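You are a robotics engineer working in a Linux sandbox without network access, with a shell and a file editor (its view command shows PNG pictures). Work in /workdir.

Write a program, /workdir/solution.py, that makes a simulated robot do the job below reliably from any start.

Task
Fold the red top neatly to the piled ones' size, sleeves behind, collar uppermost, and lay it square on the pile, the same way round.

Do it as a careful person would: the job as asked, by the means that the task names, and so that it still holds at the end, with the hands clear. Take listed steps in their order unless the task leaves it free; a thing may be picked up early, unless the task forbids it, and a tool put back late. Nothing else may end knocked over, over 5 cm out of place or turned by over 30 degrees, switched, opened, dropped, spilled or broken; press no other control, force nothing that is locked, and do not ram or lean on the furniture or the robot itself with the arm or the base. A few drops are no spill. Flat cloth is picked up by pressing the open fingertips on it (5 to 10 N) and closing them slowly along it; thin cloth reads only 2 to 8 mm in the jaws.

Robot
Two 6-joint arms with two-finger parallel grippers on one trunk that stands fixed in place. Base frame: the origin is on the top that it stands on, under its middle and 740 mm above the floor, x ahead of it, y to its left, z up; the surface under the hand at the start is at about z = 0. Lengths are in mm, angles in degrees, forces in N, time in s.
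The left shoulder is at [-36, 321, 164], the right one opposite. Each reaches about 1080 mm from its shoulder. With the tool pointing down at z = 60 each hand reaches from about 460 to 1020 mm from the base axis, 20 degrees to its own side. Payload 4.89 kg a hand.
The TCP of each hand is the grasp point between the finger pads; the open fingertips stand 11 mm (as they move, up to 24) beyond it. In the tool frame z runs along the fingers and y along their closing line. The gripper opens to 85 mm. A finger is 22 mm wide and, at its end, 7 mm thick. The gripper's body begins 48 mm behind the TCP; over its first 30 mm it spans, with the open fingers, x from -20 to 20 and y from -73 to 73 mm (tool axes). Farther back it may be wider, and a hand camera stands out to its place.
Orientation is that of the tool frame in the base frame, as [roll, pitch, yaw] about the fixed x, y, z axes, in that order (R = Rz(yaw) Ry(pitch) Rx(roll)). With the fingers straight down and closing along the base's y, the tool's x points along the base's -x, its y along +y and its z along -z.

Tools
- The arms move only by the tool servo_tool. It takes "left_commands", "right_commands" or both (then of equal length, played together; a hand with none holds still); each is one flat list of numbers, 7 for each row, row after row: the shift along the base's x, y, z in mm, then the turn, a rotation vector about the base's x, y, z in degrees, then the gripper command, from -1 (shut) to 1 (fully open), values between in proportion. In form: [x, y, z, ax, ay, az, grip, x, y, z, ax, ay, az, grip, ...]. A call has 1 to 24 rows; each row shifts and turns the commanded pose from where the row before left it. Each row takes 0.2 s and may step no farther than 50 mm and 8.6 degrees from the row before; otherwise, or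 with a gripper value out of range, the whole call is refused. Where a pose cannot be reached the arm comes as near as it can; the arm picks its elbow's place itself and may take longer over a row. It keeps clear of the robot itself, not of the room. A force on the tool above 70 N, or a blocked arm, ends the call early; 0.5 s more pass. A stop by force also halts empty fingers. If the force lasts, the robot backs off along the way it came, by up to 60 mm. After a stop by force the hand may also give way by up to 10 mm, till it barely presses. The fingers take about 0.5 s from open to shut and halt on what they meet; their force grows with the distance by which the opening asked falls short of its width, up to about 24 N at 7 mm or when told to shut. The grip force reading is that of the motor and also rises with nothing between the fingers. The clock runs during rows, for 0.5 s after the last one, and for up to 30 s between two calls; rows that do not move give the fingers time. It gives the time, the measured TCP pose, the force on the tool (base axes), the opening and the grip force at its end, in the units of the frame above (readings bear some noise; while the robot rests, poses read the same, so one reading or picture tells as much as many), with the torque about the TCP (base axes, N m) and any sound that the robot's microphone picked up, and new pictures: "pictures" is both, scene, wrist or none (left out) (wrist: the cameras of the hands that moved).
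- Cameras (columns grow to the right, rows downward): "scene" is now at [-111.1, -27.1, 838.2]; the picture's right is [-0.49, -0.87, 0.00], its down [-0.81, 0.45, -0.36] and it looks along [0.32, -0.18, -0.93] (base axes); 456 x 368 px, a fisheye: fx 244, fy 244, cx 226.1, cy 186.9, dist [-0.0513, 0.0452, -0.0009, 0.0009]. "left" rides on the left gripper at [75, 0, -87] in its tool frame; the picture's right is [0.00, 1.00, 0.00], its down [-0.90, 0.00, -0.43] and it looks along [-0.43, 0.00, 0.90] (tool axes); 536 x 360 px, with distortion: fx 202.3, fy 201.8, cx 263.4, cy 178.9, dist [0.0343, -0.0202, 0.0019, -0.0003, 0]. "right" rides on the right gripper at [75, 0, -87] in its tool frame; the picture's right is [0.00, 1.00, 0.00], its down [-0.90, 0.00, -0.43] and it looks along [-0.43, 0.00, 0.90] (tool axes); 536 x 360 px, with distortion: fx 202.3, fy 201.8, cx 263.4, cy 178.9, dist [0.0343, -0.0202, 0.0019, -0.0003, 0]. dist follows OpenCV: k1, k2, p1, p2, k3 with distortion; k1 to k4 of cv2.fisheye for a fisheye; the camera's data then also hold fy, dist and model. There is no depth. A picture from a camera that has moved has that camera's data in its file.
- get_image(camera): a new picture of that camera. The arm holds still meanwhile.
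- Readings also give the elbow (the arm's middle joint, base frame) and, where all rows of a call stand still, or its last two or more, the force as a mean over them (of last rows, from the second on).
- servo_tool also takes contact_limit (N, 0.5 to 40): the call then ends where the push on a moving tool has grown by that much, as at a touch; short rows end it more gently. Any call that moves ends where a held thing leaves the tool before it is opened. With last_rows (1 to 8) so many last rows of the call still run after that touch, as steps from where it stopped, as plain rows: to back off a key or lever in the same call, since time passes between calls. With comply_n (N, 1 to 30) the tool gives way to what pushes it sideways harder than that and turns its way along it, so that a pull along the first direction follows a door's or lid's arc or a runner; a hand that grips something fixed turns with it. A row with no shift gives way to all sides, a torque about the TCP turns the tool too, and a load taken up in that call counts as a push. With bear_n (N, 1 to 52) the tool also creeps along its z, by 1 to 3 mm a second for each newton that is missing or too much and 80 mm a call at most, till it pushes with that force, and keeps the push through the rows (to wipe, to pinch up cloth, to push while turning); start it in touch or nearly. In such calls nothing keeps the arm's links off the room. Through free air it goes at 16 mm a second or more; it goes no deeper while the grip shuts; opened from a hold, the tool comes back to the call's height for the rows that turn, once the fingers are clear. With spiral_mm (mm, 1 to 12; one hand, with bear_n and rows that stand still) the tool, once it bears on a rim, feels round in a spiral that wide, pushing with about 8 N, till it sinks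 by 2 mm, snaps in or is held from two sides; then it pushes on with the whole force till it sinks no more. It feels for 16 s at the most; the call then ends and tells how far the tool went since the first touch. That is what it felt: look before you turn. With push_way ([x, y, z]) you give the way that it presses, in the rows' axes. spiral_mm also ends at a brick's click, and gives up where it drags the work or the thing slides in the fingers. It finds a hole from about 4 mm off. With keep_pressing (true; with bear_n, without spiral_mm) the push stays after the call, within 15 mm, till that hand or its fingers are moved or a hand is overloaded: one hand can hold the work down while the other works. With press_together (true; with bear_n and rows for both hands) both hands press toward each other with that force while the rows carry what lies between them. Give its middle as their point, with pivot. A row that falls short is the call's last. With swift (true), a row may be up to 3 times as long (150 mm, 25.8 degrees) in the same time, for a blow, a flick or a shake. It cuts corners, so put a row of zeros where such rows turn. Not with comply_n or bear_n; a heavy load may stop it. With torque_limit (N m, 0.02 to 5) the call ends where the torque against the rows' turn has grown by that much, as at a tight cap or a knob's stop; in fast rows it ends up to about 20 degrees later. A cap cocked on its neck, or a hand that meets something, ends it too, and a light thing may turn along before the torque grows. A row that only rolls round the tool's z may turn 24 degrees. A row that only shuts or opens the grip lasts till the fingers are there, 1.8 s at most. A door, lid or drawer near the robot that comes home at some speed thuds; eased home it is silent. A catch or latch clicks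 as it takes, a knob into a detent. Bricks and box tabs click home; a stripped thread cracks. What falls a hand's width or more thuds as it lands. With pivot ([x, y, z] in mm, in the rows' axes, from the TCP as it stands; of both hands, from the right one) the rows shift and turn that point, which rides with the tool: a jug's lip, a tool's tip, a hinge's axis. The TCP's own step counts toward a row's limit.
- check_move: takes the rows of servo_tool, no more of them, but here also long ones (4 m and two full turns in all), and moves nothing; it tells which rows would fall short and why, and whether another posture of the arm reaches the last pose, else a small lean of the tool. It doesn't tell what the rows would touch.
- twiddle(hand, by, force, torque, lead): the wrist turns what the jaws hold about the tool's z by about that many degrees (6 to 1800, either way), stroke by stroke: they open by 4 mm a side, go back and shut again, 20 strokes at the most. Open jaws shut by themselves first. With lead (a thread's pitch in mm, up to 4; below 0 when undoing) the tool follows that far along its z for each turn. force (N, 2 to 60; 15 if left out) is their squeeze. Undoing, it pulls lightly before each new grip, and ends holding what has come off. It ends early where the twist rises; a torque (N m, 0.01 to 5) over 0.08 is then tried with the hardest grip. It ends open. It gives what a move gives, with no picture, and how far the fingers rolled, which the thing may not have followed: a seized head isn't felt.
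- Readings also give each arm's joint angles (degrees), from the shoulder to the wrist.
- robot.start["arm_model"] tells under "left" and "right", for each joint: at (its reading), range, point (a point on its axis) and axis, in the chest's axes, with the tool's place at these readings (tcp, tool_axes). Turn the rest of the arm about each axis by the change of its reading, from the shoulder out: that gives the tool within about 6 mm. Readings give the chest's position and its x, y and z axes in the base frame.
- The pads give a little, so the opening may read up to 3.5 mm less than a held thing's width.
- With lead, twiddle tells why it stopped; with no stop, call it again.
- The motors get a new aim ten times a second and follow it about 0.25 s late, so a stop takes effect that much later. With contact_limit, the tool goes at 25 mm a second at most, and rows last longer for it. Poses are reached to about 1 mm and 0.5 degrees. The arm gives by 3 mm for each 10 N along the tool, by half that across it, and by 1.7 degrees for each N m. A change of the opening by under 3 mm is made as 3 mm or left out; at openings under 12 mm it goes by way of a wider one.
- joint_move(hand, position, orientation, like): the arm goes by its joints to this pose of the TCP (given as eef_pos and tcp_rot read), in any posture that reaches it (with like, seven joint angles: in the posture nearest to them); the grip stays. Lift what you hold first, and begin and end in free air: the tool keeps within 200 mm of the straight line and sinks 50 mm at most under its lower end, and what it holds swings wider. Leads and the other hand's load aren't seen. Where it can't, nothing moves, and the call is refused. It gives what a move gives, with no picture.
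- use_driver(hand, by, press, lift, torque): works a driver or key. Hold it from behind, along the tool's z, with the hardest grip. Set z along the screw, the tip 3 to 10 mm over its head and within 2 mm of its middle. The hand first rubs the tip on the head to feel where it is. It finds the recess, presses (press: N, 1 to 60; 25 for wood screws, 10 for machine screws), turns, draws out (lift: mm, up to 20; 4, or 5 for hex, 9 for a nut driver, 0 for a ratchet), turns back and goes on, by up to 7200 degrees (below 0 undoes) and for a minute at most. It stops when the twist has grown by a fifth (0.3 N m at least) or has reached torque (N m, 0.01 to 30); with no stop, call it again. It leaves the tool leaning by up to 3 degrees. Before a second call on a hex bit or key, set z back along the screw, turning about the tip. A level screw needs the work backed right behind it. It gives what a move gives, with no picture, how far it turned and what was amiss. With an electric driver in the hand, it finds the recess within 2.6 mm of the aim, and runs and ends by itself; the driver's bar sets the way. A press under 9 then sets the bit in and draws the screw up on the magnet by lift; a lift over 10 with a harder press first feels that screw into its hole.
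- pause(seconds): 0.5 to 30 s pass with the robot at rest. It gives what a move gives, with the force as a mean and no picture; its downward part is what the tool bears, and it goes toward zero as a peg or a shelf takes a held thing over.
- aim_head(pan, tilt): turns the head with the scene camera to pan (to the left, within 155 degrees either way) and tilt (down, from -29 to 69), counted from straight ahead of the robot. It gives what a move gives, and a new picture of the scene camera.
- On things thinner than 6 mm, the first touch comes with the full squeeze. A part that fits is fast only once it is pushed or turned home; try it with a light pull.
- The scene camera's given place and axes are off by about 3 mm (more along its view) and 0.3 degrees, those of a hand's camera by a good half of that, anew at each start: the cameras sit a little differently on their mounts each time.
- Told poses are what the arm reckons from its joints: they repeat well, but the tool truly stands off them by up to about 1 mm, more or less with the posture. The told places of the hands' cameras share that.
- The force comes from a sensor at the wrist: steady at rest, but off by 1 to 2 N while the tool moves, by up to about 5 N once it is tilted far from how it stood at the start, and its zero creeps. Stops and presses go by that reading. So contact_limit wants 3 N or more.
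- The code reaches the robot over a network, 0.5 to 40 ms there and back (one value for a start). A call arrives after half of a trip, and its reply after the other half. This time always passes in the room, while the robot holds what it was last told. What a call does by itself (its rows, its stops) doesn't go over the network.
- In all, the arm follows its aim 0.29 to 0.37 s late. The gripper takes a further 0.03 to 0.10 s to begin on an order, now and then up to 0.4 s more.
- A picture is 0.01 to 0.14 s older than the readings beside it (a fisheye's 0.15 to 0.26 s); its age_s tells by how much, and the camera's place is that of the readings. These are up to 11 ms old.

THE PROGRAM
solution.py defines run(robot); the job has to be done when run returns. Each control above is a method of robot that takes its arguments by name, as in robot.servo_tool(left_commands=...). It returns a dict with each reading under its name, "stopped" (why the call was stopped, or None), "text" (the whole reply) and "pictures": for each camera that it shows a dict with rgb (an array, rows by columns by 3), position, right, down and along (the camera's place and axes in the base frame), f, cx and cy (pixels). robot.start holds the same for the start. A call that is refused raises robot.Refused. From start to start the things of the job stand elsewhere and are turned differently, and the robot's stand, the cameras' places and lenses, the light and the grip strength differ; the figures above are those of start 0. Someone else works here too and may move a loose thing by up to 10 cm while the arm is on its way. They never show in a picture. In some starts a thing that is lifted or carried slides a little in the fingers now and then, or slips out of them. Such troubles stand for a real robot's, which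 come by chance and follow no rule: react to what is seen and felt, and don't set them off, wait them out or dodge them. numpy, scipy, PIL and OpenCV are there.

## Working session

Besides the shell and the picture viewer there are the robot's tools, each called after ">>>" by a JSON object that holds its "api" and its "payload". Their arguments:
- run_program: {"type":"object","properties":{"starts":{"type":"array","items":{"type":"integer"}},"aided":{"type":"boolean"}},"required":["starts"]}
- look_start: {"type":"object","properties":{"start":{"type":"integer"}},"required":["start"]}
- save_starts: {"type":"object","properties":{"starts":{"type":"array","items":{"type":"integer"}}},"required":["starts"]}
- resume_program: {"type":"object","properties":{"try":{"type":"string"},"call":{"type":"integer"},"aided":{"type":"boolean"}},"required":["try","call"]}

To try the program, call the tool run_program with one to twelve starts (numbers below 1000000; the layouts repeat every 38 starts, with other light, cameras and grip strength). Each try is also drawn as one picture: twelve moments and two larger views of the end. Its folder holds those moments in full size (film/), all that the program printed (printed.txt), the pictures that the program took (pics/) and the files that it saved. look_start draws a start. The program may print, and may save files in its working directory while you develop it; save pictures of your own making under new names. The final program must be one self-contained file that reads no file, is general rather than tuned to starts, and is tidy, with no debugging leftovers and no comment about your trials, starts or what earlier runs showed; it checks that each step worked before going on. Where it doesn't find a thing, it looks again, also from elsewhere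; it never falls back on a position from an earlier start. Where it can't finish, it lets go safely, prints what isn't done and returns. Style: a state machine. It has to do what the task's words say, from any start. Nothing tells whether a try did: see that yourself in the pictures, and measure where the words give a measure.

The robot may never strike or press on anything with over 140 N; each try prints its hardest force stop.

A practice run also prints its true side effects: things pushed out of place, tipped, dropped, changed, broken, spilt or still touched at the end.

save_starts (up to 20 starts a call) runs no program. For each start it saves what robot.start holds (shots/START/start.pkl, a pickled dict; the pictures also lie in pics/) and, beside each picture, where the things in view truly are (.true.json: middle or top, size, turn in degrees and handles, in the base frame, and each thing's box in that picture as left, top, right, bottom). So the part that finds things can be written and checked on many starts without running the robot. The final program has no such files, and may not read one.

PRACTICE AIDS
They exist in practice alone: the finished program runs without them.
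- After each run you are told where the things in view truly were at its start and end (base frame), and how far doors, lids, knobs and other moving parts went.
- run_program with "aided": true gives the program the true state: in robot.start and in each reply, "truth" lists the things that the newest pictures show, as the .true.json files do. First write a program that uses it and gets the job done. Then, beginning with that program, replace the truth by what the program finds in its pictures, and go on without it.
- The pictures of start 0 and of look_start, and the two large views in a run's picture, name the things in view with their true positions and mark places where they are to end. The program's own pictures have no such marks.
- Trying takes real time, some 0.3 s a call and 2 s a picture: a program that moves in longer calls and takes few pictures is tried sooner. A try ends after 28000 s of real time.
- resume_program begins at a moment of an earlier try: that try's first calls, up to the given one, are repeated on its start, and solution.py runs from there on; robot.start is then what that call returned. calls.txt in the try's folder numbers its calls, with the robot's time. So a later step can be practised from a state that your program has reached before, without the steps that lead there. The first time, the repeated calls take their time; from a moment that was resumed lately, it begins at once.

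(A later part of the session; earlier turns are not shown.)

```bash
cd /workdir; cat src/c_see.py
```

```text
# ---------------------------------------------------------------- seeing

PILE_HEIGHT = 50.0
FINGER_ROW = 0.56  # below this share of a hand camera's picture the fingers are in the way


def project(camera, points):
    """Pixel columns and rows of points; far off the picture for those out of view."""
    ray = np.asarray(points, float) - camera['position']
    x, y, z = (ray @ np.asarray(camera[axis]) for axis in ('right', 'down', 'along'))
    k = camera['dist']
    if camera['model'] == 'fisheye':
        radius = np.hypot(x, y) + 1e-9
        angle = np.arctan2(radius, z)
        scale = angle * np.polyval([*k[3::-1], 1], angle ** 2) / radius
        u, v, visible = x * scale, y * scale, angle < 1.3
    else:
        x, y = x / np.maximum(z, 1), y / np.maximum(z, 1)
        r2 = np.minimum(x * x + y * y, 9)
        scale = np.polyval([k[4], k[1], k[0], 1], r2)
        u = x * scale + 2 * k[2] * x * y + k[3] * (r2 + 2 * x * x)
        v = y * scale + k[2] * (r2 + 2 * y * y) + 2 * k[3] * x * y
        visible = (z > 1) & (r2 < 3.3)
    return (np.where(visible, camera['cx'] + camera['f'] * u, -1e3).astype(np.float32),
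            np.where(visible, camera['cy'] + camera['fy'] * v, -1e3).astype(np.float32))


def open_view(arms, name):
    """The pixels of a camera that the robot does not hide."""
    camera = arms.look(name)
    clear = np.ones(camera['rgb'].shape[:2], np.uint8)
    if name != 'scene':
        clear[int(FINGER_ROW * len(clear)):] = 0
    links = [(part, ends[..., 0]) for hand in HANDS if hand != name for part, ends in arms.links(hand).items()]
    for part, ends in links + [(part, np.array(ends)) for part, ends in TRUNK.items()]:
        points = np.linspace(*ends, 14)
        for u, v, distance in zip(*project(camera, points), length(points - camera['position'])):
            if u > -900 and distance > 200:
                cv2.circle(clear, (int(u), int(v)), int(0.9 * RADIUS[part] * camera['f'] / distance), 0, -1)
    return clear


def tints(rgb):
    """Redness and blueness as log ratios to green, and the log of green."""
    red, green, blue = np.log(np.moveaxis(np.maximum(rgb, 0).astype(np.float32), -1, 0) + 4)
    return np.stack([red - green, blue - green, green], -1)


def table_tint(arms, name, clear):
    """The tints of the bare table in a camera's newest picture."""
    camera = arms.look(name)
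    xy = np.mgrid[-100:900:12, -500:500:12].reshape(2, -1).T
    xy = xy[arms.room.on_table(xy) > 20] if arms.room.edges else xy[length(xy - [150, 0]) < 260]
    u, v = (np.round(c).astype(int) for c in project(camera, np.c_[xy, np.zeros(len(xy))]))
    inside = (u >= 0) & (v >= 0) & (u < clear.shape[1]) & (v < clear.shape[0])
    u, v = u[inside], v[inside]
    samples = tints(camera['rgb'][v, u][clear[v, u] > 0])
    grey = samples[(abs(samples[:, 0] + 0.06) < 0.2) & (abs(samples[:, 1]) < 0.17)]
    return np.median(grey, 0) if len(grey) > 10 else np.array([-0.06, 0.0, 4.6])


class Sheet:
    """A camera's newest picture as seen from straight above, on a grid in a frame.

    Rows run along the frame and columns across it; tints are relative to the table."""

    def __init__(self, arms, name, frame, along, across, step, height=0.0):
        self.frame, self.step = frame, step
        self.along, self.across = np.arange(*along, step), np.arange(*across, step)
        self.xy = frame.place(self.along[:, None], self.across)
        camera, clear = arms.look(name), open_view(arms, name)
        pixels = project(camera, np.dstack([self.xy, np.full(self.xy.shape[:2], height)]))
        self.seen = cv2.remap(clear, *pixels, cv2.INTER_NEAREST) > 0
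        self.rgb = cv2.remap(camera['rgb'].astype(np.float32), *pixels, cv2.INTER_CUBIC)
        self.tint = tints(self.rgb) - table_tint(arms, name, clear)
        self.on_table = arms.room.on_table(self.xy) > 0 if arms.room.edges else self.seen
        self.in_front = (self.xy[..., 0] > -60) & (abs(self.xy[..., 1]) < 520)

    def filled_from(self, other):
        """Take what this view does not show from another view on the same grid."""
        self.tint = np.where(self.seen[..., None], self.tint, other.tint)
        self.rgb = np.where(self.seen[..., None], self.rgb, other.rgb)
        self.seen = self.seen | other.seen
        return self

    def smooth(self, sigma):
        return np.moveaxis(cv2.GaussianBlur(self.tint, (0, 0), max(sigma / self.step, 0.5)), -1, 0)

    def red(self):
        redness, blueness, _ = self.smooth(1.2)
        return self.largest((redness > 0.42) & (blueness > -0.22) & self.seen & self.on_table & self.in_front, 5)

    def blue(self):
        redness, blueness, _ = self.smooth(1.5)
        return self.largest((blueness > 0.16) & (redness < -0.05) & (redness > -0.6) & self.seen & self.on_table, 9)

    def disc(self, diameter):
        size = 2 * int(diameter / self.step / 2) + 1
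        return cv2.getStructuringElement(cv2.MORPH_ELLIPSE, (size, size))

    def largest(self, mask, speck):
        mask = cv2.morphologyEx(mask.astype(np.uint8), cv2.MORPH_CLOSE, self.disc(speck))
        labels, count = ndimage.label(cv2.morphologyEx(mask, cv2.MORPH_OPEN, self.disc(speck)))
        if not count:
            return labels > 0
        return ndimage.binary_fill_holes(labels == np.bincount(labels.flat)[1:].argmax() + 1)

    def read(self, image, xy):
        """The values of an image on this grid at places on the table."""
        cells = (self.frame.local(xy) - [self.along[0], self.across[0]]) / self.step
        return ndimage.map_coordinates(image.astype(np.float32), np.moveaxis(cells, -1, 0), order=1)

    def area(self, mask):
        return mask.sum() * self.step ** 2

    def outline(self, mask):
        """The border of a region as points one step apart, anticlockwise seen from above."""
        contour = max(cv2.findContours(mask.astype(np.uint8), cv2.RETR_EXTERNAL, cv2.CHAIN_APPROX_NONE)[0], key=len)
        points = ndimage.gaussian_filter1d(self.xy[contour[:, 0, 1], contour[:, 0, 0]], 1.0, axis=0, mode='wrap')
        points = np.r_[points, points[:1]]
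        run = np.r_[0, np.cumsum(length(np.diff(points, axis=0)))]
        return np.column_stack([np.interp(np.arange(0, run[-1], self.step), run, c) for c in points.T])


BASE = Frame(np.zeros(2), 0.0)


def overview(arms, height=0.0):
    return Sheet(arms, 'scene', BASE, (-400, 1000), (-900, 700), 4, height)


def find_edges(sheet):
    """The table's edges, from its wooden rim; the window stands behind the brightest one."""
    redness, blueness, brightness = sheet.smooth(2)
    wood = (redness > 0.14) & (redness < 0.7) & (blueness < -0.13) & sheet.seen
    bare = (abs(redness) < 0.13) & (abs(blueness) < 0.11) & sheet.seen
    rows, columns = np.nonzero(wood & ~cv2.morphologyEx(wood.astype(np.uint8), cv2.MORPH_OPEN, sheet.disc(38)).astype(bool))

    def shifted(image, shift):
        i, j = np.round(shift / sheet.step).astype(int)
        return image[np.clip(rows + i, 0, image.shape[0] - 1), np.clip(columns + j, 0, image.shape[1] - 1)]

    def rim(angle):
        normal = toward(angle)
        offsets = sheet.xy[rows, columns] @ normal
        votes = shifted(bare, -24 * normal) & shifted(bare, -60 * normal) & (offsets > 10)
        counts = ndimage.uniform_filter1d(np.bincount((offsets[votes] / 4).astype(int), minlength=4) * 3.0, 3)
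        return counts.max(), 4 * counts.argmax() + 2, votes & (abs(offsets - 4 * counts.argmax()) < 14)

    first = max(np.arange(0, 360, 0.5), key=lambda angle: rim(angle)[0])
    edges, light = [], []
    for angle in first + np.arange(0, 360, 90):
        count, offset, votes = rim(angle)
        if count > 110:
            edges.append(Edge(toward(angle), offset - 4.0))
            light.append(np.median(shifted(brightness, 90 * toward(angle))[votes]))
    if edges and max(light) > 0.15:
        edges[int(np.argmax(light))].walled = True
    return edges


def find_spindle(sheet):
    """Where the spindle of the brush stand rises from its teal plate; None without a stand."""
    redness, blueness, _ = sheet.smooth(3)
    plate = sheet.largest((redness < -0.45) & (abs(blueness) < 0.2) & sheet.seen & sheet.on_table, 12)
    if sheet.area(plate) > 3000:
        return np.array(cv2.minAreaRect(sheet.xy[plate].astype(np.float32))[0])
    return None


def pan_limit(hand, spindle):
    """How far a shoulder may swing inward before it meets the spindle."""
    if spindle is not None:
        away = spindle * [1, SIDE[hand]] - ARM_BASE[:2]
        if length(away) < SHOULDER_SWEEP and away[0] < 0:
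            return heading(-away[::-1]) - 17.5
    return FREE_PAN


def fit_rectangle(sheet, mask, near):
    """Frame, length and width of the rectangle that fits a region, headed within 45 degrees of `near`."""
    border = sheet.outline(mask)
    rough = cv2.minAreaRect(border.astype(np.float32))
    frame = Frame(np.array(rough[0]), wrap(rough[2], near, 90))
    for _ in range(2):
        local = frame.local(border)
        half, sides, slopes = abs(local).max(0), [], []
        for axis, sign in itertools.product((0, 1), (-1, 1)):
            on = (sign * local[:, axis] > 0.4 * half[axis]) & (abs(local[:, 1 - axis]) < 0.7 * half[1 - axis])
            if on.sum() < 5:
                return frame, 2 * half[0], 2 * half[1]
            sides.append(np.median(local[on, axis]))
            slopes.append(np.polyfit(local[on, 1 - axis], local[on, axis], 1)[0] * (2 * axis - 1))
        frame = frame.moved((sides[0] + sides[1]) / 2, (sides[2] + sides[3]) / 2, np.degrees(np.median(slopes)))
    return frame, sides[1] - sides[0] + sheet.step, sides[3] - sides[2] + sheet.step


def seam_darkness(sheet, frame, alongs, acrosses, radii, half=36.0):
    """How dark the clearest thin arc is that has its lowest point at one of the given places."""
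    light = cv2.GaussianBlur(np.log(np.maximum(sheet.rgb, 0).sum(-1) + 10), (0, 0), 1.3 / sheet.step)
    along, across, radius = (grid.reshape(-1, 1) for grid in np.meshgrid(alongs, acrosses, radii))
    angle = np.linspace(-half, half, 25) / radius
    on, inside, outside = (sheet.read(light, frame.place(along + radius - (radius + off) * np.cos(angle),
                                                         across + (radius + off) * np.sin(angle)))
                           for off in (0, -5, 5))
    darkness = np.clip(np.minimum(inside, outside) - on, -0.04, 0.04).mean(1)
    note('   seam', 1000 * darkness.max(), *[g[darkness.argmax(), 0] for g in (along, across, radius)])  #D
    return darkness.max()


def find_pile(sheet, near):
    """The top of the pile, headed toward its collar, and how much clearer that is than any other side."""
    mask = sheet.blue()
    if not 24000 < sheet.area(mask) < 52000:
        return None, 0.0
    frame, *size = fit_rectangle(sheet, mask, near)
    seams = [seam_darkness(sheet, frame.moved(turn=90 * quarter), np.arange(18, 44, 1.5), np.arange(-12, 13, 3), (46, 52, 58))
             for quarter in range(4)]
    quarter = int(np.argmax(seams))
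    pile = Pile(frame.moved(turn=90 * quarter), size[quarter % 2], size[1 - quarter % 2], PILE_HEIGHT)
    return pile, seams[quarter] - sorted(seams)[-2]


def find_tip(sheet, mask, away):
    """Where to pinch the end of the cloth that lies farthest from `away`, its heading, and the end."""
    points = sheet.xy[mask]
    end = points[length(points - away).argmax()]
    near, farther = (points[length(points - end) < reach].mean(0) for reach in (48, 110))
    return near, heading(farther - near), end


def find_hanging_body(camera, middle, sideways):
    """The body that hangs between the hands: its offset from their middle, its width and its depth."""
    across, drop = np.arange(-300, 301, 3.0), np.arange(75, 400, 3.0)
    points = middle + across[:, None] * sideways - drop[:, None, None] * [0, 0, 1]
    tint = cv2.GaussianBlur(tints(cv2.remap(camera['rgb'], *project(camera, points), cv2.INTER_LINEAR)), (0, 0), 1)
    central = abs(across) < 40
    redness, _, brightness = np.moveaxis(tint - np.median(tint[:20, central], (0, 1)), -1, 0)
    cloth = (abs(redness) < 0.3) & (abs(brightness) < 0.42) & (tint[..., 0] > 0.3)
    cloth = cv2.morphologyEx(cloth.astype(np.uint8), cv2.MORPH_CLOSE, np.ones((7, 1), np.uint8))
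    depths = drop[0] + 3 * np.cumprod(cloth, 0).sum(0)
    depth = np.median(depths[central])
    body = across[abs(depths - depth) < 35]
    return (np.median(body), 3.0 * len(body), depth) if len(body) else (0.0, 0.0, depth)


def find_corners(sheet, mask, leg=36.0):
    """The outward corners of a region's border, with its directions before and after each."""
    border = sheet.outline(mask)
    count = int(leg / sheet.step)
    before, after = border - np.roll(border, count, 0), np.roll(border, -count, 0) - border
    turn = wrap(np.degrees(np.arctan2(after[:, 1], after[:, 0]) - np.arctan2(before[:, 1], before[:, 0])))
    peaks = np.flatnonzero((turn == ndimage.maximum_filter1d(turn, count, mode='wrap')) & (turn > 32))
    return border, peaks, turn


def find_hem(sheet, mask):
    """The hem as a frame in its middle that heads into the cloth, its width, and how ill it fits."""
    border, peaks, turn = find_corners(sheet, mask)
    best = None
    for i, j in itertools.permutations(peaks, 2):
        width = length(border[j] - border[i])
        run = (j - i) % len(border)
        if not 0.68 * HEM_WIDTH < width < 1.1 * HEM_WIDTH or run * sheet.step > 1.35 * width:
            continue
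        frame = Frame((border[i] + border[j]) / 2, heading(border[j] - border[i]) + 90)
        edge = frame.local(np.roll(border, -i, 0)[:run])
        misfit = (((width - HEM_WIDTH) / 18) ** 2 + np.mean(edge[:, 0] ** 2) / 150
                  + ((turn[i] - 82) / 28) ** 2 + ((turn[j] - 82) / 28) ** 2)
        if best is None or misfit < best[2]:
            best = frame, width, misfit
    return best


def border_run(sheet, mask, frame, across, reach):
    """How far the region runs on along the frame from its origin, at places across it."""
    along = np.arange(0, reach, 1.0)
    inside = sheet.read(mask, frame.place(along[:, None], across)) > 0.5
    return np.cumprod(inside, 0).sum(0).astype(float)


def side_edges(sheet, mask, frame, along):
    """How far the region reaches to the left and to the right, at places along the frame."""
    return np.array([border_run(sheet, mask, frame.moved(turn=90 * side), -side * along, 220) for side in (1, -1)])


def end_edge(sheet, mask, frame, start, across, way=1):
    """Where the region ends, going from `start` forward (1) or back (-1) along the frame."""
    return start + way * border_run(sheet, mask, frame.moved(start, turn=90 - 90 * way), way * np.asarray(across), 220)


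def find_neck(sheet, mask, start):
    """A frame between the collar's tips, which lie some way along `start`, and how ill the outline fits."""
    across = np.arange(-84, 85, 3.0)
    shape = np.where(abs(across) < 50, -16 * (1 - (across / 50) ** 2), -0.55 * np.maximum(abs(across) - 54, 0))
    best = None
    for shift in np.arange(-60, 61, 2.0):
        above = border_run(sheet, mask, start, across + shift, 200) - shape
        slope, top = np.polyfit(across, above, 1)
        slope = np.clip(slope, -0.2, 0.2)
        misfit = np.std(above - slope * across)
        if top > 25 and (best is None or misfit < best[1]):
            best = start.moved(top, shift, -np.degrees(np.arctan(slope))), misfit
    return best or (start, np.inf)


def front_seam(sheet, mask, neck):
    """How clearly the deep seam shows that the collar has on the front alone."""
    bottom = np.median(end_edge(sheet, mask, neck, -70, np.arange(-12, 13, 3.0)))
    return seam_darkness(sheet, neck.moved(bottom), np.arange(-67, -28, 1.0), np.arange(-12, 13, 3), (42, 50, 60, 72))


def overhang(sheet, mask, frame, size):
    """How far the region sticks out of a rectangle."""
    return (abs(frame.local(sheet.outline(mask))) - np.array(size) / 2).max()
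```

```bash
cd /workdir; cat src/d_job.py | sed -n 1,300p
```

```text
# ---------------------------------------------------------------- the job

HEM_GRIP = 21.0       # from a hem corner to the middle of the pinch
FOLDED_WIDTH = 196.0
SLEEVE_REACH = np.array([163.0, 370.0])  # where a spread sleeve is pinched, from the middle of the hem
TRIES = 7


def natural_side(frame):
    """+1 if the left hand works best on the frame's left, else -1."""
    return 1 if toward(frame.heading + 90) @ toward(80) > 0 else -1


def patch(along, across, room, weight=1.0):
    """Needs of free space for a rectangle."""
    return [(a, c, room, weight) for a in np.linspace(*along, 6) for c in np.linspace(*across, 4)]


def abreast(frame, along, half, height=0.0, **details):
    """Both hands side by side, closing along the frame; the left one at `half` across it."""
    return {hand: Way(at(frame.place(along, SIDE[hand] * half), height), frame.heading + 90, **details)
            for hand in HANDS}


def paired(start, moves):
    """Tracks that carry cloth between both hands, which turn with the line that joins them.

    `moves` are poses of both hands; the line never turns through the way in which the arms would cross."""
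    def line(pose):
        span = pose[LEFT].point - pose[RIGHT].point
        return np.r_[(pose[LEFT].point + pose[RIGHT].point) / 2, length(span) / 2, wrap(heading(span), 80)]

    tracks = {hand: [] for hand in HANDS}
    for before, after in zip([start, *moves], moves):
        parts = 1 + int(abs(line(after)[4] - line(before)[4]) / 25)
        for part in range(1, parts + 1):
            *middle, half, angle = line(before) + (line(after) - line(before)) * part / parts
            for hand in HANDS:
                way = after[hand] if part == parts else Way(None, 0, speed=after[hand].speed, rows=0)
                tracks[hand].append(replace(way, point=middle + at(SIDE[hand] * half * toward(angle), 0),
                                            yaw=start[hand].yaw + angle - line(start)[4]))
    return tracks


def sweep(frame, half, steps, floor=0.0):
    """Poses of both hands, passed without a stop, from (along, height, speed)."""
    return [abreast(frame, along, half, floor + height, speed=speed, rows=0) for along, height, speed in steps]


class Job:
    """The state machine: each state does one step, checks it and names the next."""

    def __init__(self, robot):
        self.room = Room()
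        self.arms = Arms(robot, self.room)
        self.places, self.chosen = None, {}
        self.spindle = None
        self.side = 1           # of the lane, for the left hand
        self.holder = RIGHT     # the hand that took hold last
        self.hang = 0.0         # the length of cloth between the hands
        self.passes = 0
        self.laid = self.body = self.view = None

    # ---- where the steps are done

    def place(self, name, *arguments, **options):
        if name not in self.chosen:
            self.chosen[name], cost = self.places.choose(*arguments, **options)
            note('place', name, self.chosen[name].origin, self.chosen[name].heading, round(cost))  #D
        return self.chosen[name]

    def trail_place(self):
        """Where the holding hand trails the cloth's free end onto the table, in sight and in reach of the other."""
        holder = self.holder
        return self.place(
            'trail ' + holder, patch((-50, 140), (-50, 50), 45) + patch((140, 300), (-50, 50), 20, 0.2),
            90 * SIDE[holder] + np.arange(-37.5, 31, 7.5),
            lambda frame: [{OTHER[holder]: Way(at(frame.place(along), height), frame.heading, LEVEL, 60)}
                           for along, height in ((0, 0), (0, 60), (150, 0))]
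            + [{holder: Way(at(frame.place(along), height), frame.heading, ANY)}
               for along, height in ((-100, 800), (420, 350), (560, 390))],
            lambda xy, angle: (length(xy - [180, -110 * SIDE[holder]]) / 70) ** 2, tries=4)

    def hem_place(self):
        """Where the hem is set down from the cuffs; the frame heads toward the hands."""
        return self.place(
            'hem', patch((-15, 130), (-145, 145), 55, 0.5) + patch((130, 240), (-240, 240), 10, 0.15),
            np.r_[150:211:10.0, -30:31:10.0],
            lambda frame: [abreast(frame, 10, 120 * natural_side(frame), lean=LEVEL, width=45),
                           abreast(frame, -60, 445 * natural_side(frame), 400),
                           abreast(frame, 120, 445 * natural_side(frame), 170),
                           abreast(frame, 210, 175 * natural_side(frame), 65)],
            lambda xy, angle: 6.0 * (toward(angle)[0] > 0))

    def lane(self):
        """Where the top is laid flat; the frame runs from the hem to the collar."""
        side = self.side
        return self.place(
            'lane', patch((0, 120), (-142, 142), 22) + patch((120, BODY_LENGTH), (-165, 165), 12, 0.7)
            + patch((BODY_LENGTH, 490), (-165, 165), 22, 0.5),
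            [angle for angle in np.arange(-180, 180, 7.5) if natural_side(Frame(np.zeros(2), angle)) == side],
            lambda frame: [abreast(frame, 20, 120 * side, 22), abreast(frame, 40, 120 * side, 100),
                           abreast(frame, 500, 120 * side, 490),
                           abreast(frame, BODY_LENGTH - 35, 74 * side, lean=LEVEL, width=56)], tries=6)

    # ---- looking

    def close_view(self, frame, along, across, distance, step=2.0, height=3.0):
        """A sheet of a part of the table from the right hand's camera, filled in from the head's."""
        arms = self.arms
        wide = across[1] - across[0] > along[1] - along[0]
        goal = arms.view(RIGHT, at(frame.place(np.mean(along), np.mean(across)), height), distance,
                         frame.heading + (0 if wide else 90))
        arms.travel({RIGHT: goal, LEFT: arms.rest(LEFT)}, 'both')
        along, across = (np.add(span, [-70 * step, 70 * step]) for span in (along, across))
        return Sheet(arms, RIGHT, frame, along, across, step, height).filled_from(
            Sheet(arms, 'scene', frame, along, across, step, height))

    def look_at_pile(self):
        """Find the pile anew, and which way its collar points."""
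        arms, room = self.arms, self.room
        sheet = overview(arms, 42)
        if sheet.area(sheet.blue()) < 9000:
            raise Setback('the pile is not to be seen')
        frame = fit_rectangle(sheet, sheet.blue(), 0)[0]
        for distance, turn in ((270, 0), (220, 90)):
            sheet = self.close_view(frame.moved(turn=turn), (-100, 100), (-101, 101), distance, 1.0, 42)
            pile, clearness = find_pile(sheet, frame.heading)
            note('pile', pile, 1000 * clearness)  #D
            snap('pile', sheet)  #D
            if clearness > 0.012:
                room.pile = pile
                return
        raise Setback('the collar of the pile is not to be seen')

    def watch_pile(self):
        """If the head sees that the pile has been moved, choose the places of work anew."""
        pile, sheet = self.room.pile, overview(self.arms, 42)
        mask = sheet.blue()
        if sheet.area(mask) > 0.85 * pile.length * pile.width and np.mean(pile.distance(sheet.xy[mask]) > 20) > 0.05:
            pile.frame = fit_rectangle(sheet, mask, pile.frame.heading)[0]
            note('PILE MOVED', pile)  #D
            self.places, self.chosen = Places(self.room), {}

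    def find_hem(self, sheet):
        found = find_hem(sheet, sheet.red())
        note('hem', found and (found[0].origin, round(found[0].heading), round(found[1]), round(found[2], 1)))  #D
        snap('hem', sheet, found and [found[0].place(0, c * found[1] / 2) for c in (-1, 1)])  #D
        if found is None or found[2] > 14:
            raise Setback('the hem does not lie open')
        return found[:2]

    # ---- states: getting ready

    def survey(self):
        """Find the table's edges and what stands in the way of the shoulders."""
        arms, room = self.arms, self.room
        arms.park()
        for pan in (-12, 15, -40):
            arms.aim_head(pan, 69)
            room.edges = find_edges(overview(arms))
            if len(room.edges) >= 2:
                break
        else:
            raise Setback('the edges of the table are not to be seen')
        self.look_for_spindle()
        return self.clear_shoulder if room.pan_limit[LEFT] < 70 else self.choose_places

    def look_for_spindle(self):
        self.spindle = find_spindle(overview(self.arms, 15))
        self.room.pan_limit = {hand: pan_limit(hand, self.spindle) for hand in HANDS}
        note('spindle', self.spindle, self.room.pan_limit)  #D

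    def clear_shoulder(self):
        """The left shoulder would knock the brush stand: slide that a little farther off, by its spindle."""
        arms = self.arms
        away = self.spindle - ARM_BASE[:2]
        shift = at(away * ((SHOULDER_SWEEP + 21) / length(away) - 1), 0)
        grip = Way(at(self.spindle - 10 * toward(-10), 30), 170.0, 40 * toward(-10), 46.0)
        moved = replace(grip, point=grip.point + shift, width=0, speed=12)
        arms.travel({LEFT: Way(at(ARM_BASE[:2] + 450 * toward(50), 330), 0.0, (0.0, 0.0), OPEN),
                     RIGHT: grip.raised(125)})
        grip, moved = (replace(way, yaw=arms.here[RIGHT].yaw) for way in (grip, moved))
        arms.run({RIGHT: [grip, replace(grip, width=0)]}, 'both')
        if 4 < arms.opening(RIGHT) < 20:
            arms.run({RIGHT: [moved]})
        opened = replace(arms.here[RIGHT], width=34, speed=48)
        arms.run({RIGHT: [opened, opened.raised(125)]})
        arms.park(pictures='scene')
        self.look_for_spindle()
        return self.choose_places

    def choose_places(self):
        """Read the pile, and see which hand will have to hold which side of the top there."""
        self.look_at_pile()
        self.places, self.chosen = Places(self.room), {}
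        pile = self.room.pile
        self.side = min((1, -1), key=lambda side: sum(
            plan_tracks(self.room, {hand: [way] for hand, way in pose.items()}, flips=(0, 180)).cost
            for pose in sweep(pile.frame, -74 * side, ((-170, 125, 48), (40, 20, 48)), pile.height)))
        note('side', self.side)  #D
        return self.take_heap

    # ---- states: shaking out

    def take_heap(self):
        """Pinch an outlying end of the heap."""
        arms, pile = self.arms, self.room.pile
        arms.park(pictures='scene')
        self.watch_pile()
        sheet = overview(arms, 12)
        mask = sheet.red()
        if sheet.area(mask) < 6000:
            raise Setback('the red top is not to be seen')
        border, peaks, _ = find_corners(sheet, mask)
        points = sheet.xy[mask]
        middle = points.mean(0)
        ends = sorted(border[peaks], key=lambda end: -length(end - middle))[:4] + [points[length(points - middle).argmin()]]
        options = []
        for end in ends:
            near = points[length(points - end) < 45].mean(0)
            grip = Way(at(near, 2 if pile.distance(near) > 0 else pile.height + 3), heading(near - end), LEVEL, 60)
            options += [(hand, grip, 4 * (hand == LEFT) - length(end - middle) / 4) for hand in HANDS]
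        self.holder, self.passes = arms.pinch_any(options, (0, 180, 60, -60)), 0
        return self.hand_over

    def hand_over(self):
        """Let the cloth hang, trail its lowest end onto the table and pinch that with the other hand."""
        arms, holder, taker = self.arms, self.holder, OTHER[self.holder]
        place = self.trail_place()
        if taker in arms.holding:
            start = arms.here[holder]
            arms.carry({holder: [start.raised(max(220 - start.point[2], 1), lean=FREE, speed=80)]})
            self.bring_over_table(place.place(150), 0.5)
            arms.holding.discard(taker)
            arms.run({taker: [replace(arms.here[taker], width=60)]})
        arms.park([taker])
        start = arms.here[holder]
        along, height = (560, 390) if self.passes else (420, 350)
        arms.follow(min((arms.plan_on({holder: [
            start.raised(max(110 - start.point[2], 1), lean=ANY, speed=80, rows=0),
            Way(at((start.point[:2] + 2 * place.place(120)) / 3, max(450, start.point[2])), start.yaw + turn / 2, ANY,
                speed=90, rows=0),
            Way(at(place.place(-100), 800), start.yaw + turn, ANY, speed=90),
            Way(at(place.place(-100), 799), start.yaw + turn, ANY, rows=2),
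            Way(at(place.place(along), height), start.yaw + turn, ANY, speed=60)]}) for turn in (0, -80, 80)),
            key=lambda plan: plan.cost), 'scene')
        for look in range(3):
            sheet = Sheet(arms, 'scene', place, (-200, 480), (-190, 190), 3, 3)
            mask = sheet.red()
            grip, way, end = find_tip(sheet, mask, place.place(900)) if mask.any() else (None, None, None)
            snap('tip', sheet, end is not None and [grip, end] or None)  #D
            if end is not None and (place.local(end)[0] > -20 or look == 2):
                break
            if end is None:
                height -= 100
            else:
                along, height = np.add((along, height), 0.55 * (40 - place.local(end)[0]))
            arms.carry({holder: [replace(arms.here[holder], point=at(place.place(along), height), lean=ANY)]}, 'scene')
        else:
            raise Setback('the end of the cloth is not to be seen')
        self.hang = length(end - arms.here[holder].point[:2]) + height - 60
        note('tip', place.local(end), way - place.heading, 'hang', self.hang)  #D
        self.holder = arms.pinch_any([(taker, Way(at(grip, 1), way, LEVEL, 64), 0)])
        self.passes += 1
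        if self.passes > 6:
            raise Setback('the cuffs were not found')
        return self.stretch if self.passes > 1 and self.hang > 660 else self.hand_over

    def bring_over_table(self, middle, share):
        """Draw the hands that hold cloth toward a place, so that nothing falls beside the table."""
        arms = self.arms
        tracks = {}
        for hand in arms.holding:
            way = arms.here[hand]
            offset = way.point[:2] - middle
            if length(offset) > 200:
                tracks[hand] = [replace(way, point=at(middle + offset * max(share, 180 / length(offset)), way.point[2]),
                                        lean=ANY, speed=90)]
        if tracks:
            arms.carry(tracks)

    def stretch(self):
        """Pull the cuffs apart so that the body hangs out, and set its hem down flat."""
        arms = self.arms
        self.laid = place = self.hem_place()
        side = natural_side(place)
        yaw = {hand: wrap(place.heading + 90, arms.here[hand].yaw, 180) for hand in HANDS}
        sideways = at(place.axes[1], 0)

        def tracks(frame, moves):
            return {hand: [replace(abreast(frame, along, side * wide, height, speed=speed, rows=0)[hand], yaw=yaw[hand])
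                           for along, wide, height, speed in moves] for hand in HANDS}

        def tension():
            return side * (arms.force(RIGHT) - arms.force(LEFT)) @ sideways / 2

        half = np.clip(self.hang / 2 - 60, 290, 345)
```

```bash
cd /workdir; cat src/d_job.py | sed -n 300,500p; cat src/z_dev.py
```

```text
        half = np.clip(self.hang / 2 - 60, 290, 345)
        arms.carry({hand: [arms.here[hand].raised(max(200 - arms.here[hand].point[2], 1), lean=ANY, speed=70, rows=0), *ways]
                    for hand, ways in tracks(place, [(-40, half, 470, 80)]).items()})
        slack = tension()
        while half < 450 and tension() - slack < 2.2:
            half += 26 if tension() - slack < 0.9 else 13
            arms.carry(tracks(place, [(-40, half, 470, 30)]))
            note('   pull', 2 * half, tension() - slack)  #D
        offset, width, depth = find_hanging_body(arms.look('scene'), at(place.place(-40), 470), sideways)
        note('taut', 2 * half, 'slack', slack, 'body', offset, width, depth)  #D
        if half < 375 or not 225 < width < 350 or not 190 < depth < 350:
            return self.hand_over
        plans = []
        for short, centring in ((0, 1), (30, 1), (55, 0.6)):
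            down = tracks(place.moved(across=-centring * offset), [
                (-50, half, depth + 85, 60), (-30, half, depth + 25, 40), (60 - short / 3, half - 3, depth - 30, 35),
                (130 - short, half - 8, depth / 2 + 45, 35)])
            inward = tracks(place, [(180 - short / 2, 270, 130, 48), (210 - short / 2, 175, 65, 48)])
            plan = arms.plan_on({hand: down[hand] + inward[hand] for hand in HANDS})
            plans.append((plan.cost + short, plan))
            if plan.gap > 4:
                break
        arms.follow(min(plans, key=lambda option: option[0])[1])
        arms.release(HANDS, 55, 70)
        return self.take_hem

    def take_hem(self):
        """Pinch the hem's corners, let the top hang from them, and lay it flat in the lane."""
        arms, place = self.arms, self.laid
        hem, width = self.find_hem(self.close_view(place, (-90, 150), (-200, 200), 400))
        self.watch_pile()
        lane = self.lane()
        if abs(wrap(hem.heading - place.heading)) > 45:
            raise Setback('the hem does not lie as it was put down')
        half = width / 2 - HEM_GRIP
        grips = abreast(hem, 10, natural_side(place) * half, 0.5, lean=LEVEL, width=42)
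        across = self.side * (half + 1)
        moves = (sweep(hem, natural_side(place) * half, ((40, 200, 60), (150, 560, 80)))
                 + [abreast(lane, 500, across, 560, speed=70), abreast(lane, 500, across, 500, rows=3)]
                 + sweep(lane, across, ((470, 440, 40), (415, 378, 35), (310, 325, 35), (20, 22, 40))))
        arms.follow(arms.pinch_for(grips, paired(grips, moves)))
        arms.release(HANDS, drift=35 * lane.axes[0])
        return self.read_face

    def read_face(self):
        """See that the top lies flat, and whether its back is up."""
        lane = self.lane()
        self.view = sheet = self.close_view(lane, (0, 500), (-170, 170), 420)
        hem = self.find_hem(sheet)[0]
        neck, misfit = find_neck(sheet, sheet.red(), hem.moved(300))
        reach = length(neck.origin - hem.origin)
        note('neck', neck.origin, neck.heading, 'misfit', misfit, 'reach', reach)  #D
        if misfit > 6 or not BODY_LENGTH - 45 < reach < BODY_LENGTH + 25:
            raise Setback('the top does not lie flat')
        self.body = Frame(neck.origin, heading(neck.origin - hem.origin)).moved(-BODY_LENGTH)
        sheet = self.close_view(neck, (-70, 10), (-80, 80), 190, 1.0)
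        neck, misfit = find_neck(sheet, sheet.red(), neck.moved(-90))
        front = front_shows(sheet, sheet.red(), neck)
        note('front', 1000 * front, 'misfit', misfit, 'TRUE', true_front(self.body))  #D
        snap('neck', sheet)  #D
        front = -1  #D
        return self.fold_sleeves if front < 0 else self.turn_over

    def cuff_grip(self, side):
        """Where to pinch a cuff of the flat top; the sleeves trail beyond the shoulders."""
        body, sheet = self.body, self.view
        local = body.local(sheet.xy)
        sleeve = (sheet.red() & (side * local[..., 1] > 60)
                  & (local[..., 0] > 390 - 0.3 * np.maximum(abs(local[..., 1]) - 150, 0)))
        if sheet.area(sleeve) < 1200:
            raise Setback('a cuff is not to be seen')
        grip, way, end = find_tip(sheet, sleeve, body.place(250, side * 150))
        note('cuff', side, body.local(grip), body.local(end), wrap(way - body.heading))  #D
        return Way(at(grip, 1), way, LEVEL, 64)

    def turn_over(self):
        """The front is up: begin again with each cuff in the other hand."""
        self.holder = self.arms.pinch_any([(hand, self.cuff_grip(-self.side * SIDE[hand]), 0) for hand in HANDS])
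        self.passes = 1
        return self.hand_over

    # ---- states: folding

    def fold_sleeves(self):
        """Draw each sleeve across the back, which folds that side in, and lay it down along the body."""
        arms, body = self.arms, self.body
        for side in (-1, 1):
            start = self.cuff_grip(side)
            options = []
            for hand, high in itertools.product(HANDS, (90, 190)):
                across = np.sqrt((SLEEVE_REACH[1] - FOLDED_WIDTH / 2) ** 2 - high ** 2) - FOLDED_WIDTH / 2
                steps = ((body.local(start.point)[0] - 50, 125, 130, 15, 60), (320, 30, 215, 70, 60),
                         (205, 74 - across, high / 2 + 130, 115, 50), (SLEEVE_REACH[0] - 5, -across, high, 125, 35),
                         (105, -across / 2, high / 2 + 35, 150, 48), (95, -10, 22, 165, 48))
                ways = [Way(at(body.place(along, side * off), height), start.yaw - side * turn, speed=speed, rows=0)
                        for along, off, height, turn, speed in steps]
                ways[3].rows = 1
                plan = plan_tracks(self.room, refine({hand: [start, *ways]}), arms.resting_links(OTHER[hand]), (0, 180))
                options.append((plan.cost + high / 3, hand, plan))
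            _, hand, plan = min(options, key=lambda option: option[0])
            arms.pinch({hand: plan.ways[hand][0]})
            k = next(i for i, w in enumerate(plan.ways[hand]) if i and w.rows)  #D
            arms.follow(replace(plan, ways={hand: plan.ways[hand][:k + 1]}), 'scene')  #D
            snap('pull', Sheet(arms, 'scene', body, (-60, 560), (-260, 260), 2, 3))  #D
            plan = replace(plan, ways={hand: plan.ways[hand][k:]})  #D
            arms.follow(plan)
            arms.release([hand], 50)
        return self.lay_on_pile

    def lay_on_pile(self):
        """Hang the top from its folded shoulders, lay its lower half on the pile and fold the upper half over it."""
        arms, body = self.arms, self.body
        arms.park(pictures='scene')
        self.look_at_pile()
        sheet = self.close_view(body, (60, 440), (-130, 130), 330, 1.5)
        mask = sheet.red()
        snap('folded', sheet)  #D
        sides = np.array([border_run(sheet, mask, body.moved(turn=90 * side), -side * np.arange(290, 361, 10.0), 200)
                          for side in (1, -1)])
        left, right = np.median(sides, 1)
        note('sides', sides)  #D
        if abs(left + right - FOLDED_WIDTH) > 45:
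            raise Setback('the sides are not folded in as they should be')
        body = body.moved(across=(left - right) / 2)
        half = (left + right) / 2 - 24
        tops = 300 + border_run(sheet, mask, body.moved(300), np.array([half, -half]), 160)
        note('tops', tops, 'half', half)  #D
        along = np.clip(tops.mean() - 21, 360, 395)
        grips = abreast(body, along, self.side * half, 0.5, lean=LEVEL, width=56)
        hang = along - 25
        pile, across = self.room.pile, -self.side * (half + 1)
        hem, collar = 104, 100 - (BODY_LENGTH - hang)
        moves = (sweep(body, self.side * half, ((along - 50, 110, 45), (200, hang + 90, 60)))
                 + [abreast(pile.frame, hem + 8, across, pile.height + hang + 40, speed=50),
                    abreast(pile.frame, hem + 8, across, pile.height + hang + 20, rows=5)]
                 + sweep(pile.frame, across, ((hem - 5, hang - 5, 25), (hem - 55, hang - 28, 25), (hem - 120, hang - 62, 30),
                                              (hem - 215, hang - 152, 30), (hem - 280, 125, 30)), pile.height))
        moves[-1] = {hand: replace(way, rows=1) for hand, way in moves[-1].items()}
        moves += sweep(pile.frame, across, ((-115, 148, 30), (-35, 120, 30)), pile.height)
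        moves += [abreast(pile.frame, collar - back, across, pile.height + height, speed=25, rows=0,
                          liked=35 * pile.frame.axes[0]) for back, height in ((18, 62), (0, 20))]
        plan = arms.pinch_for(grips, paired(grips, moves))
        plan = staged(arms, plan)  #D
        arms.follow(plan, 'scene')
        arms.holding.clear()
        outward = at(pile.frame.axes[0], 0)
        arms.run({hand: [replace(arms.here[hand], point=arms.here[hand].point + out * outward + [0, 0, up], width=20, speed=20)
                         for out, up in ((1, 0), (2, 0), (35, 12))] for hand in HANDS})
        arms.carry({hand: [arms.here[hand].raised(70, lean=ANY, speed=60)] for hand in HANDS})
        return self.verify

    def verify(self):
        pile = self.room.pile
        sheet = self.close_view(pile.frame, (-110, 110), (-111, 111), 300, 1.0, pile.height + 8)
        snap('final', sheet)  #D
        frame, long, wide = fit_rectangle(sheet, sheet.red(), pile.frame.heading)
        note('FINAL', pile.frame.local(frame.origin), frame.heading - pile.frame.heading, long, wide)  #D
        self.arms.park()
        return None

    def let_go(self):
        """Put down whatever the hands hold."""
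        arms = self.arms
        try:
            if arms.holding and max(arms.here[hand].point[2] for hand in arms.holding) > 100:
                self.bring_over_table(self.trail_place().place(120), 0.3)
                arms.carry({hand: [arms.here[hand].raised(min(160 - arms.here[hand].point[2], -1), lean=ANY, speed=90)]
                            for hand in arms.holding})
        except Setback as trouble:
            print(f'let_go: {trouble}')
        arms.holding.clear()
        arms.play({hand: [replace(arms.here[hand], width=max(arms.here[hand].width, 50))] for hand in HANDS})

    def hang_again(self):
        """One hand has lost the cloth: go on from the one that still holds it."""
        self.holder, = self.arms.holding
        self.passes = 0 if self.passes < 2 else 1
        return self.hand_over

    def recover(self):
        self.let_go()
        return self.take_heap if self.places else self.survey

    def run(self):
        state, setbacks = self.survey, 0
        while state is not None:
            note('STATE', state.__name__); keep(self, state)  #D
            try:
                state = state()
            except Setback as trouble:
                setbacks += 1
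                print(f'{state.__name__}: {trouble}')
                if setbacks >= TRIES:
                    self.let_go()
                    print('Not done: the top is not folded on the pile.')
                    return
                state = self.hang_again if isinstance(trouble, Slip) and self.arms.holding else self.recover


def run(robot):
    Job(robot).run()


# ================= dev only
import os, re, time, builtins, traceback, json
np.set_printoptions(precision=0, suppress=True, linewidth=250)
_log = open('log.txt', 'a')
_T = dict(t=0.0, real=time.time(), n=0, truth=None, snap=0)
def note(*a):
    builtins.print(*[re.sub(r'np\.float\d+|array', '', ('%.1f' % x if isinstance(x, (float, np.floating)) else str(x))) for x in a], file=_log, flush=True)
def print(*a): note('PRINT', *a); builtins.print(*a)
def _variant():
    m = re.search(r'(\d+)_start(\d+)', os.getcwd())
    if not m: return 0
    os.makedirs('/workdir/dev/var', exist_ok=True)
    return VARIANTS.get(int(m.group(2)), int(m.group(2)))
VARIANTS = {}
def snap(name, sheet, points=None):
    im = np.clip(sheet.rgb, 0, 255).astype(np.uint8)[:, :, ::-1].copy(); im[~sheet.seen] //= 2
    for p in (points if points is not None else []):
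        a, c = sheet.frame.local(np.asarray(p)); cv2.circle(im, (int((c - sheet.across[0]) / sheet.step), int((a - sheet.along[0]) / sheet.step)), 3, (0, 255, 255), -1)
    _T['snap'] += 1
    base = 's%02d_%s' % (_T['snap'], name)
    cv2.imwrite(base + '.png', im[::-1, ::-1])
    np.savez_compressed(base + '.npz', tint=sheet.tint.astype(np.float16), rgb=sheet.rgb.astype(np.float16), seen=sheet.seen, on_table=sheet.on_table, along=sheet.along, across=sheet.across, frame=np.r_[sheet.frame.origin, sheet.frame.heading], truth=json.dumps(_T['truth']))
def explain(arms, plan):
    if plan.gap > 5: return
    worst = (99,)
    L = {}
    for h in HANDS:
        ways = plan.ways.get(h, [arms.here[h]]); P = [w.pose() for w in ways]
        L[h] = posture(h, np.array([p[0] for p in P]), np.array([p[1] for p in P]))
    for h, ways in plan.ways.items():
        j, slack, links = L[h]; trunk = {n: np.float32(e)[:, :, None] for n, e in TRUNK.items()}
        G = {'joint': slack, 'room': arms.room.gap(h, j, links)}
        G.update({a + '-' + b: clearance(links, {**links, **trunk}, [(a, b)]) for a, b in SELF_PAIRS})
        G.update({a + '/' + b: clearance(links, L[OTHER[h]][2], [(a, b)], ARM_RADIUS) for a, b in ARM_PAIRS})
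        for k, g in G.items():
            i = g.argmin()
            if g[i] < worst[0]: worst = (float(g[i]), k, h, int(i), len(g), ways[i].point, ways[i].lean, j[:, i])
    note('  plan', round(plan.cost), round(plan.gap), *worst)
def true_front(body):
    t = _T['truth']
    if not t: return 0
    c = np.array(t['own_corners']); d = body.axes[0]; e = (c[3] - c[2])[:2]
    return float(np.sign(d[0] * e[1] - d[1] * e[0]))
def staged(arms, plan):
    """play a two-hand plan stop by stop, with pictures"""
    while True:
        ks = [i for i, w in enumerate(plan.ways[LEFT][:-1]) if i and w.rows and not (plan.ways[LEFT][i + 1].rows > 1)]
        if not ks: return plan
        k = ks[0]
        arms.follow(replace(plan, ways={h: w[:k + 1] for h, w in plan.ways.items()}), 'both')
        plan = replace(plan, ways={h: w[k:] for h, w in plan.ways.items()}, gap=9)
class TimeUp(Exception): pass
LIMIT = 200
class _Proxy:
    def __init__(s, r): s.r = r; s.start = r.start; s.Refused = getattr(r, 'Refused', Exception)
    def __getattr__(s, name):
        def call(**k):
            if _T['t'] > LIMIT: raise TimeUp()
            r = getattr(s.r, name)(**k); _T['n'] += 1; _T['t'] = r.get('time_s', _T['t'])
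            if 'left_eef_pos' in r:
                ex = [l for l in r['text'].split('\n') if l and not re.match(r'(time_s|left_|right_|chest|head|(left|right) joints)', l)]
                ex = [l for l in ex if l != _T.get('ex')]
                for l in ex:
                    if 'hardest' in l: _T['ex'] = l
                rows = len(k.get('left_commands') or k.get('right_commands') or []) // 7
                note('#%d %s%d t=%.1f r=%d' % (_T['n'], name[:5], rows, r['time_s'], time.time() - _T['real']), *['%s w%.1f f%s' % (np.array(r[h + '_eef_pos']), r[h + '_width'], np.array(r[h + '_wrist_force'])) for h in HANDS], *ex)
            for t in r.get('truth') or []:
                if 'own_corners' in t:
                    _T['truth'] = t; note('      T', *[np.array(c) for c in t['own_corners']], 'neck', np.array(t['neck']), t['lies_open'])
            return r
        return call
import pickle
def keep(job, state):
    def plain(v):
        if isinstance(v, (Frame, Edge, Pile, Room, Way)): return (type(v).__name__, {k: plain(x) for k, x in v.__dict__.items()}, 0, 0, 0)
        if isinstance(v, dict): return {k: plain(x) for k, x in v.items()}
        if isinstance(v, list): return [plain(x) for x in v]
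        return v
    d = {k: v for k, v in job.__dict__.items() if k not in ('arms', 'view', 'places')}
    pickle.dump(plain([d, job.arms.here, job.arms.holding, state.__name__]), open('job_%06.1f_%s.pkl' % (_T['t'], state.__name__), 'wb'))
def load(job, path, poses=True):
    def rich(v):
        if isinstance(v, tuple) and len(v) == 5 and isinstance(v[0], str): return globals()[v[0]](**rich(v[1]))
        if isinstance(v, dict): return {k: rich(x) for k, x in v.items()}
        if isinstance(v, list): return [rich(x) for x in v]
        return v
    import glob
    d, here, job.arms.holding, name = rich(pickle.load(open(sorted(glob.glob('/workdir/runs/' + path))[-1], 'rb')))
    if poses: job.arms.here = here
    job.__dict__.update(d); job.arms.room = job.room; job.places = Places(job.room)
    return getattr(job, name)
def shots(job, name, frame, height, size=130):
    sheet = job.close_view(frame, (-size, size), (-size - 1, size + 1), 2.3 * size, 1.0, height); snap(name, sheet); return sheet
def run(robot):
    global VARIANT
    VARIANT = _variant()
    try:
        job = Job(_Proxy(robot))
        if robot.start['time_s'] > 5:
            _T['t'] = robot.start['time_s']; globals()['LIMIT'] = 1e9
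            exec(open('/workdir/dev/exp.py').read(), globals()); experiment(job)
        else: job.run()
    except TimeUp: note('TIME UP')
    except Exception: note(traceback.format_exc()); builtins.print('EXC')
```

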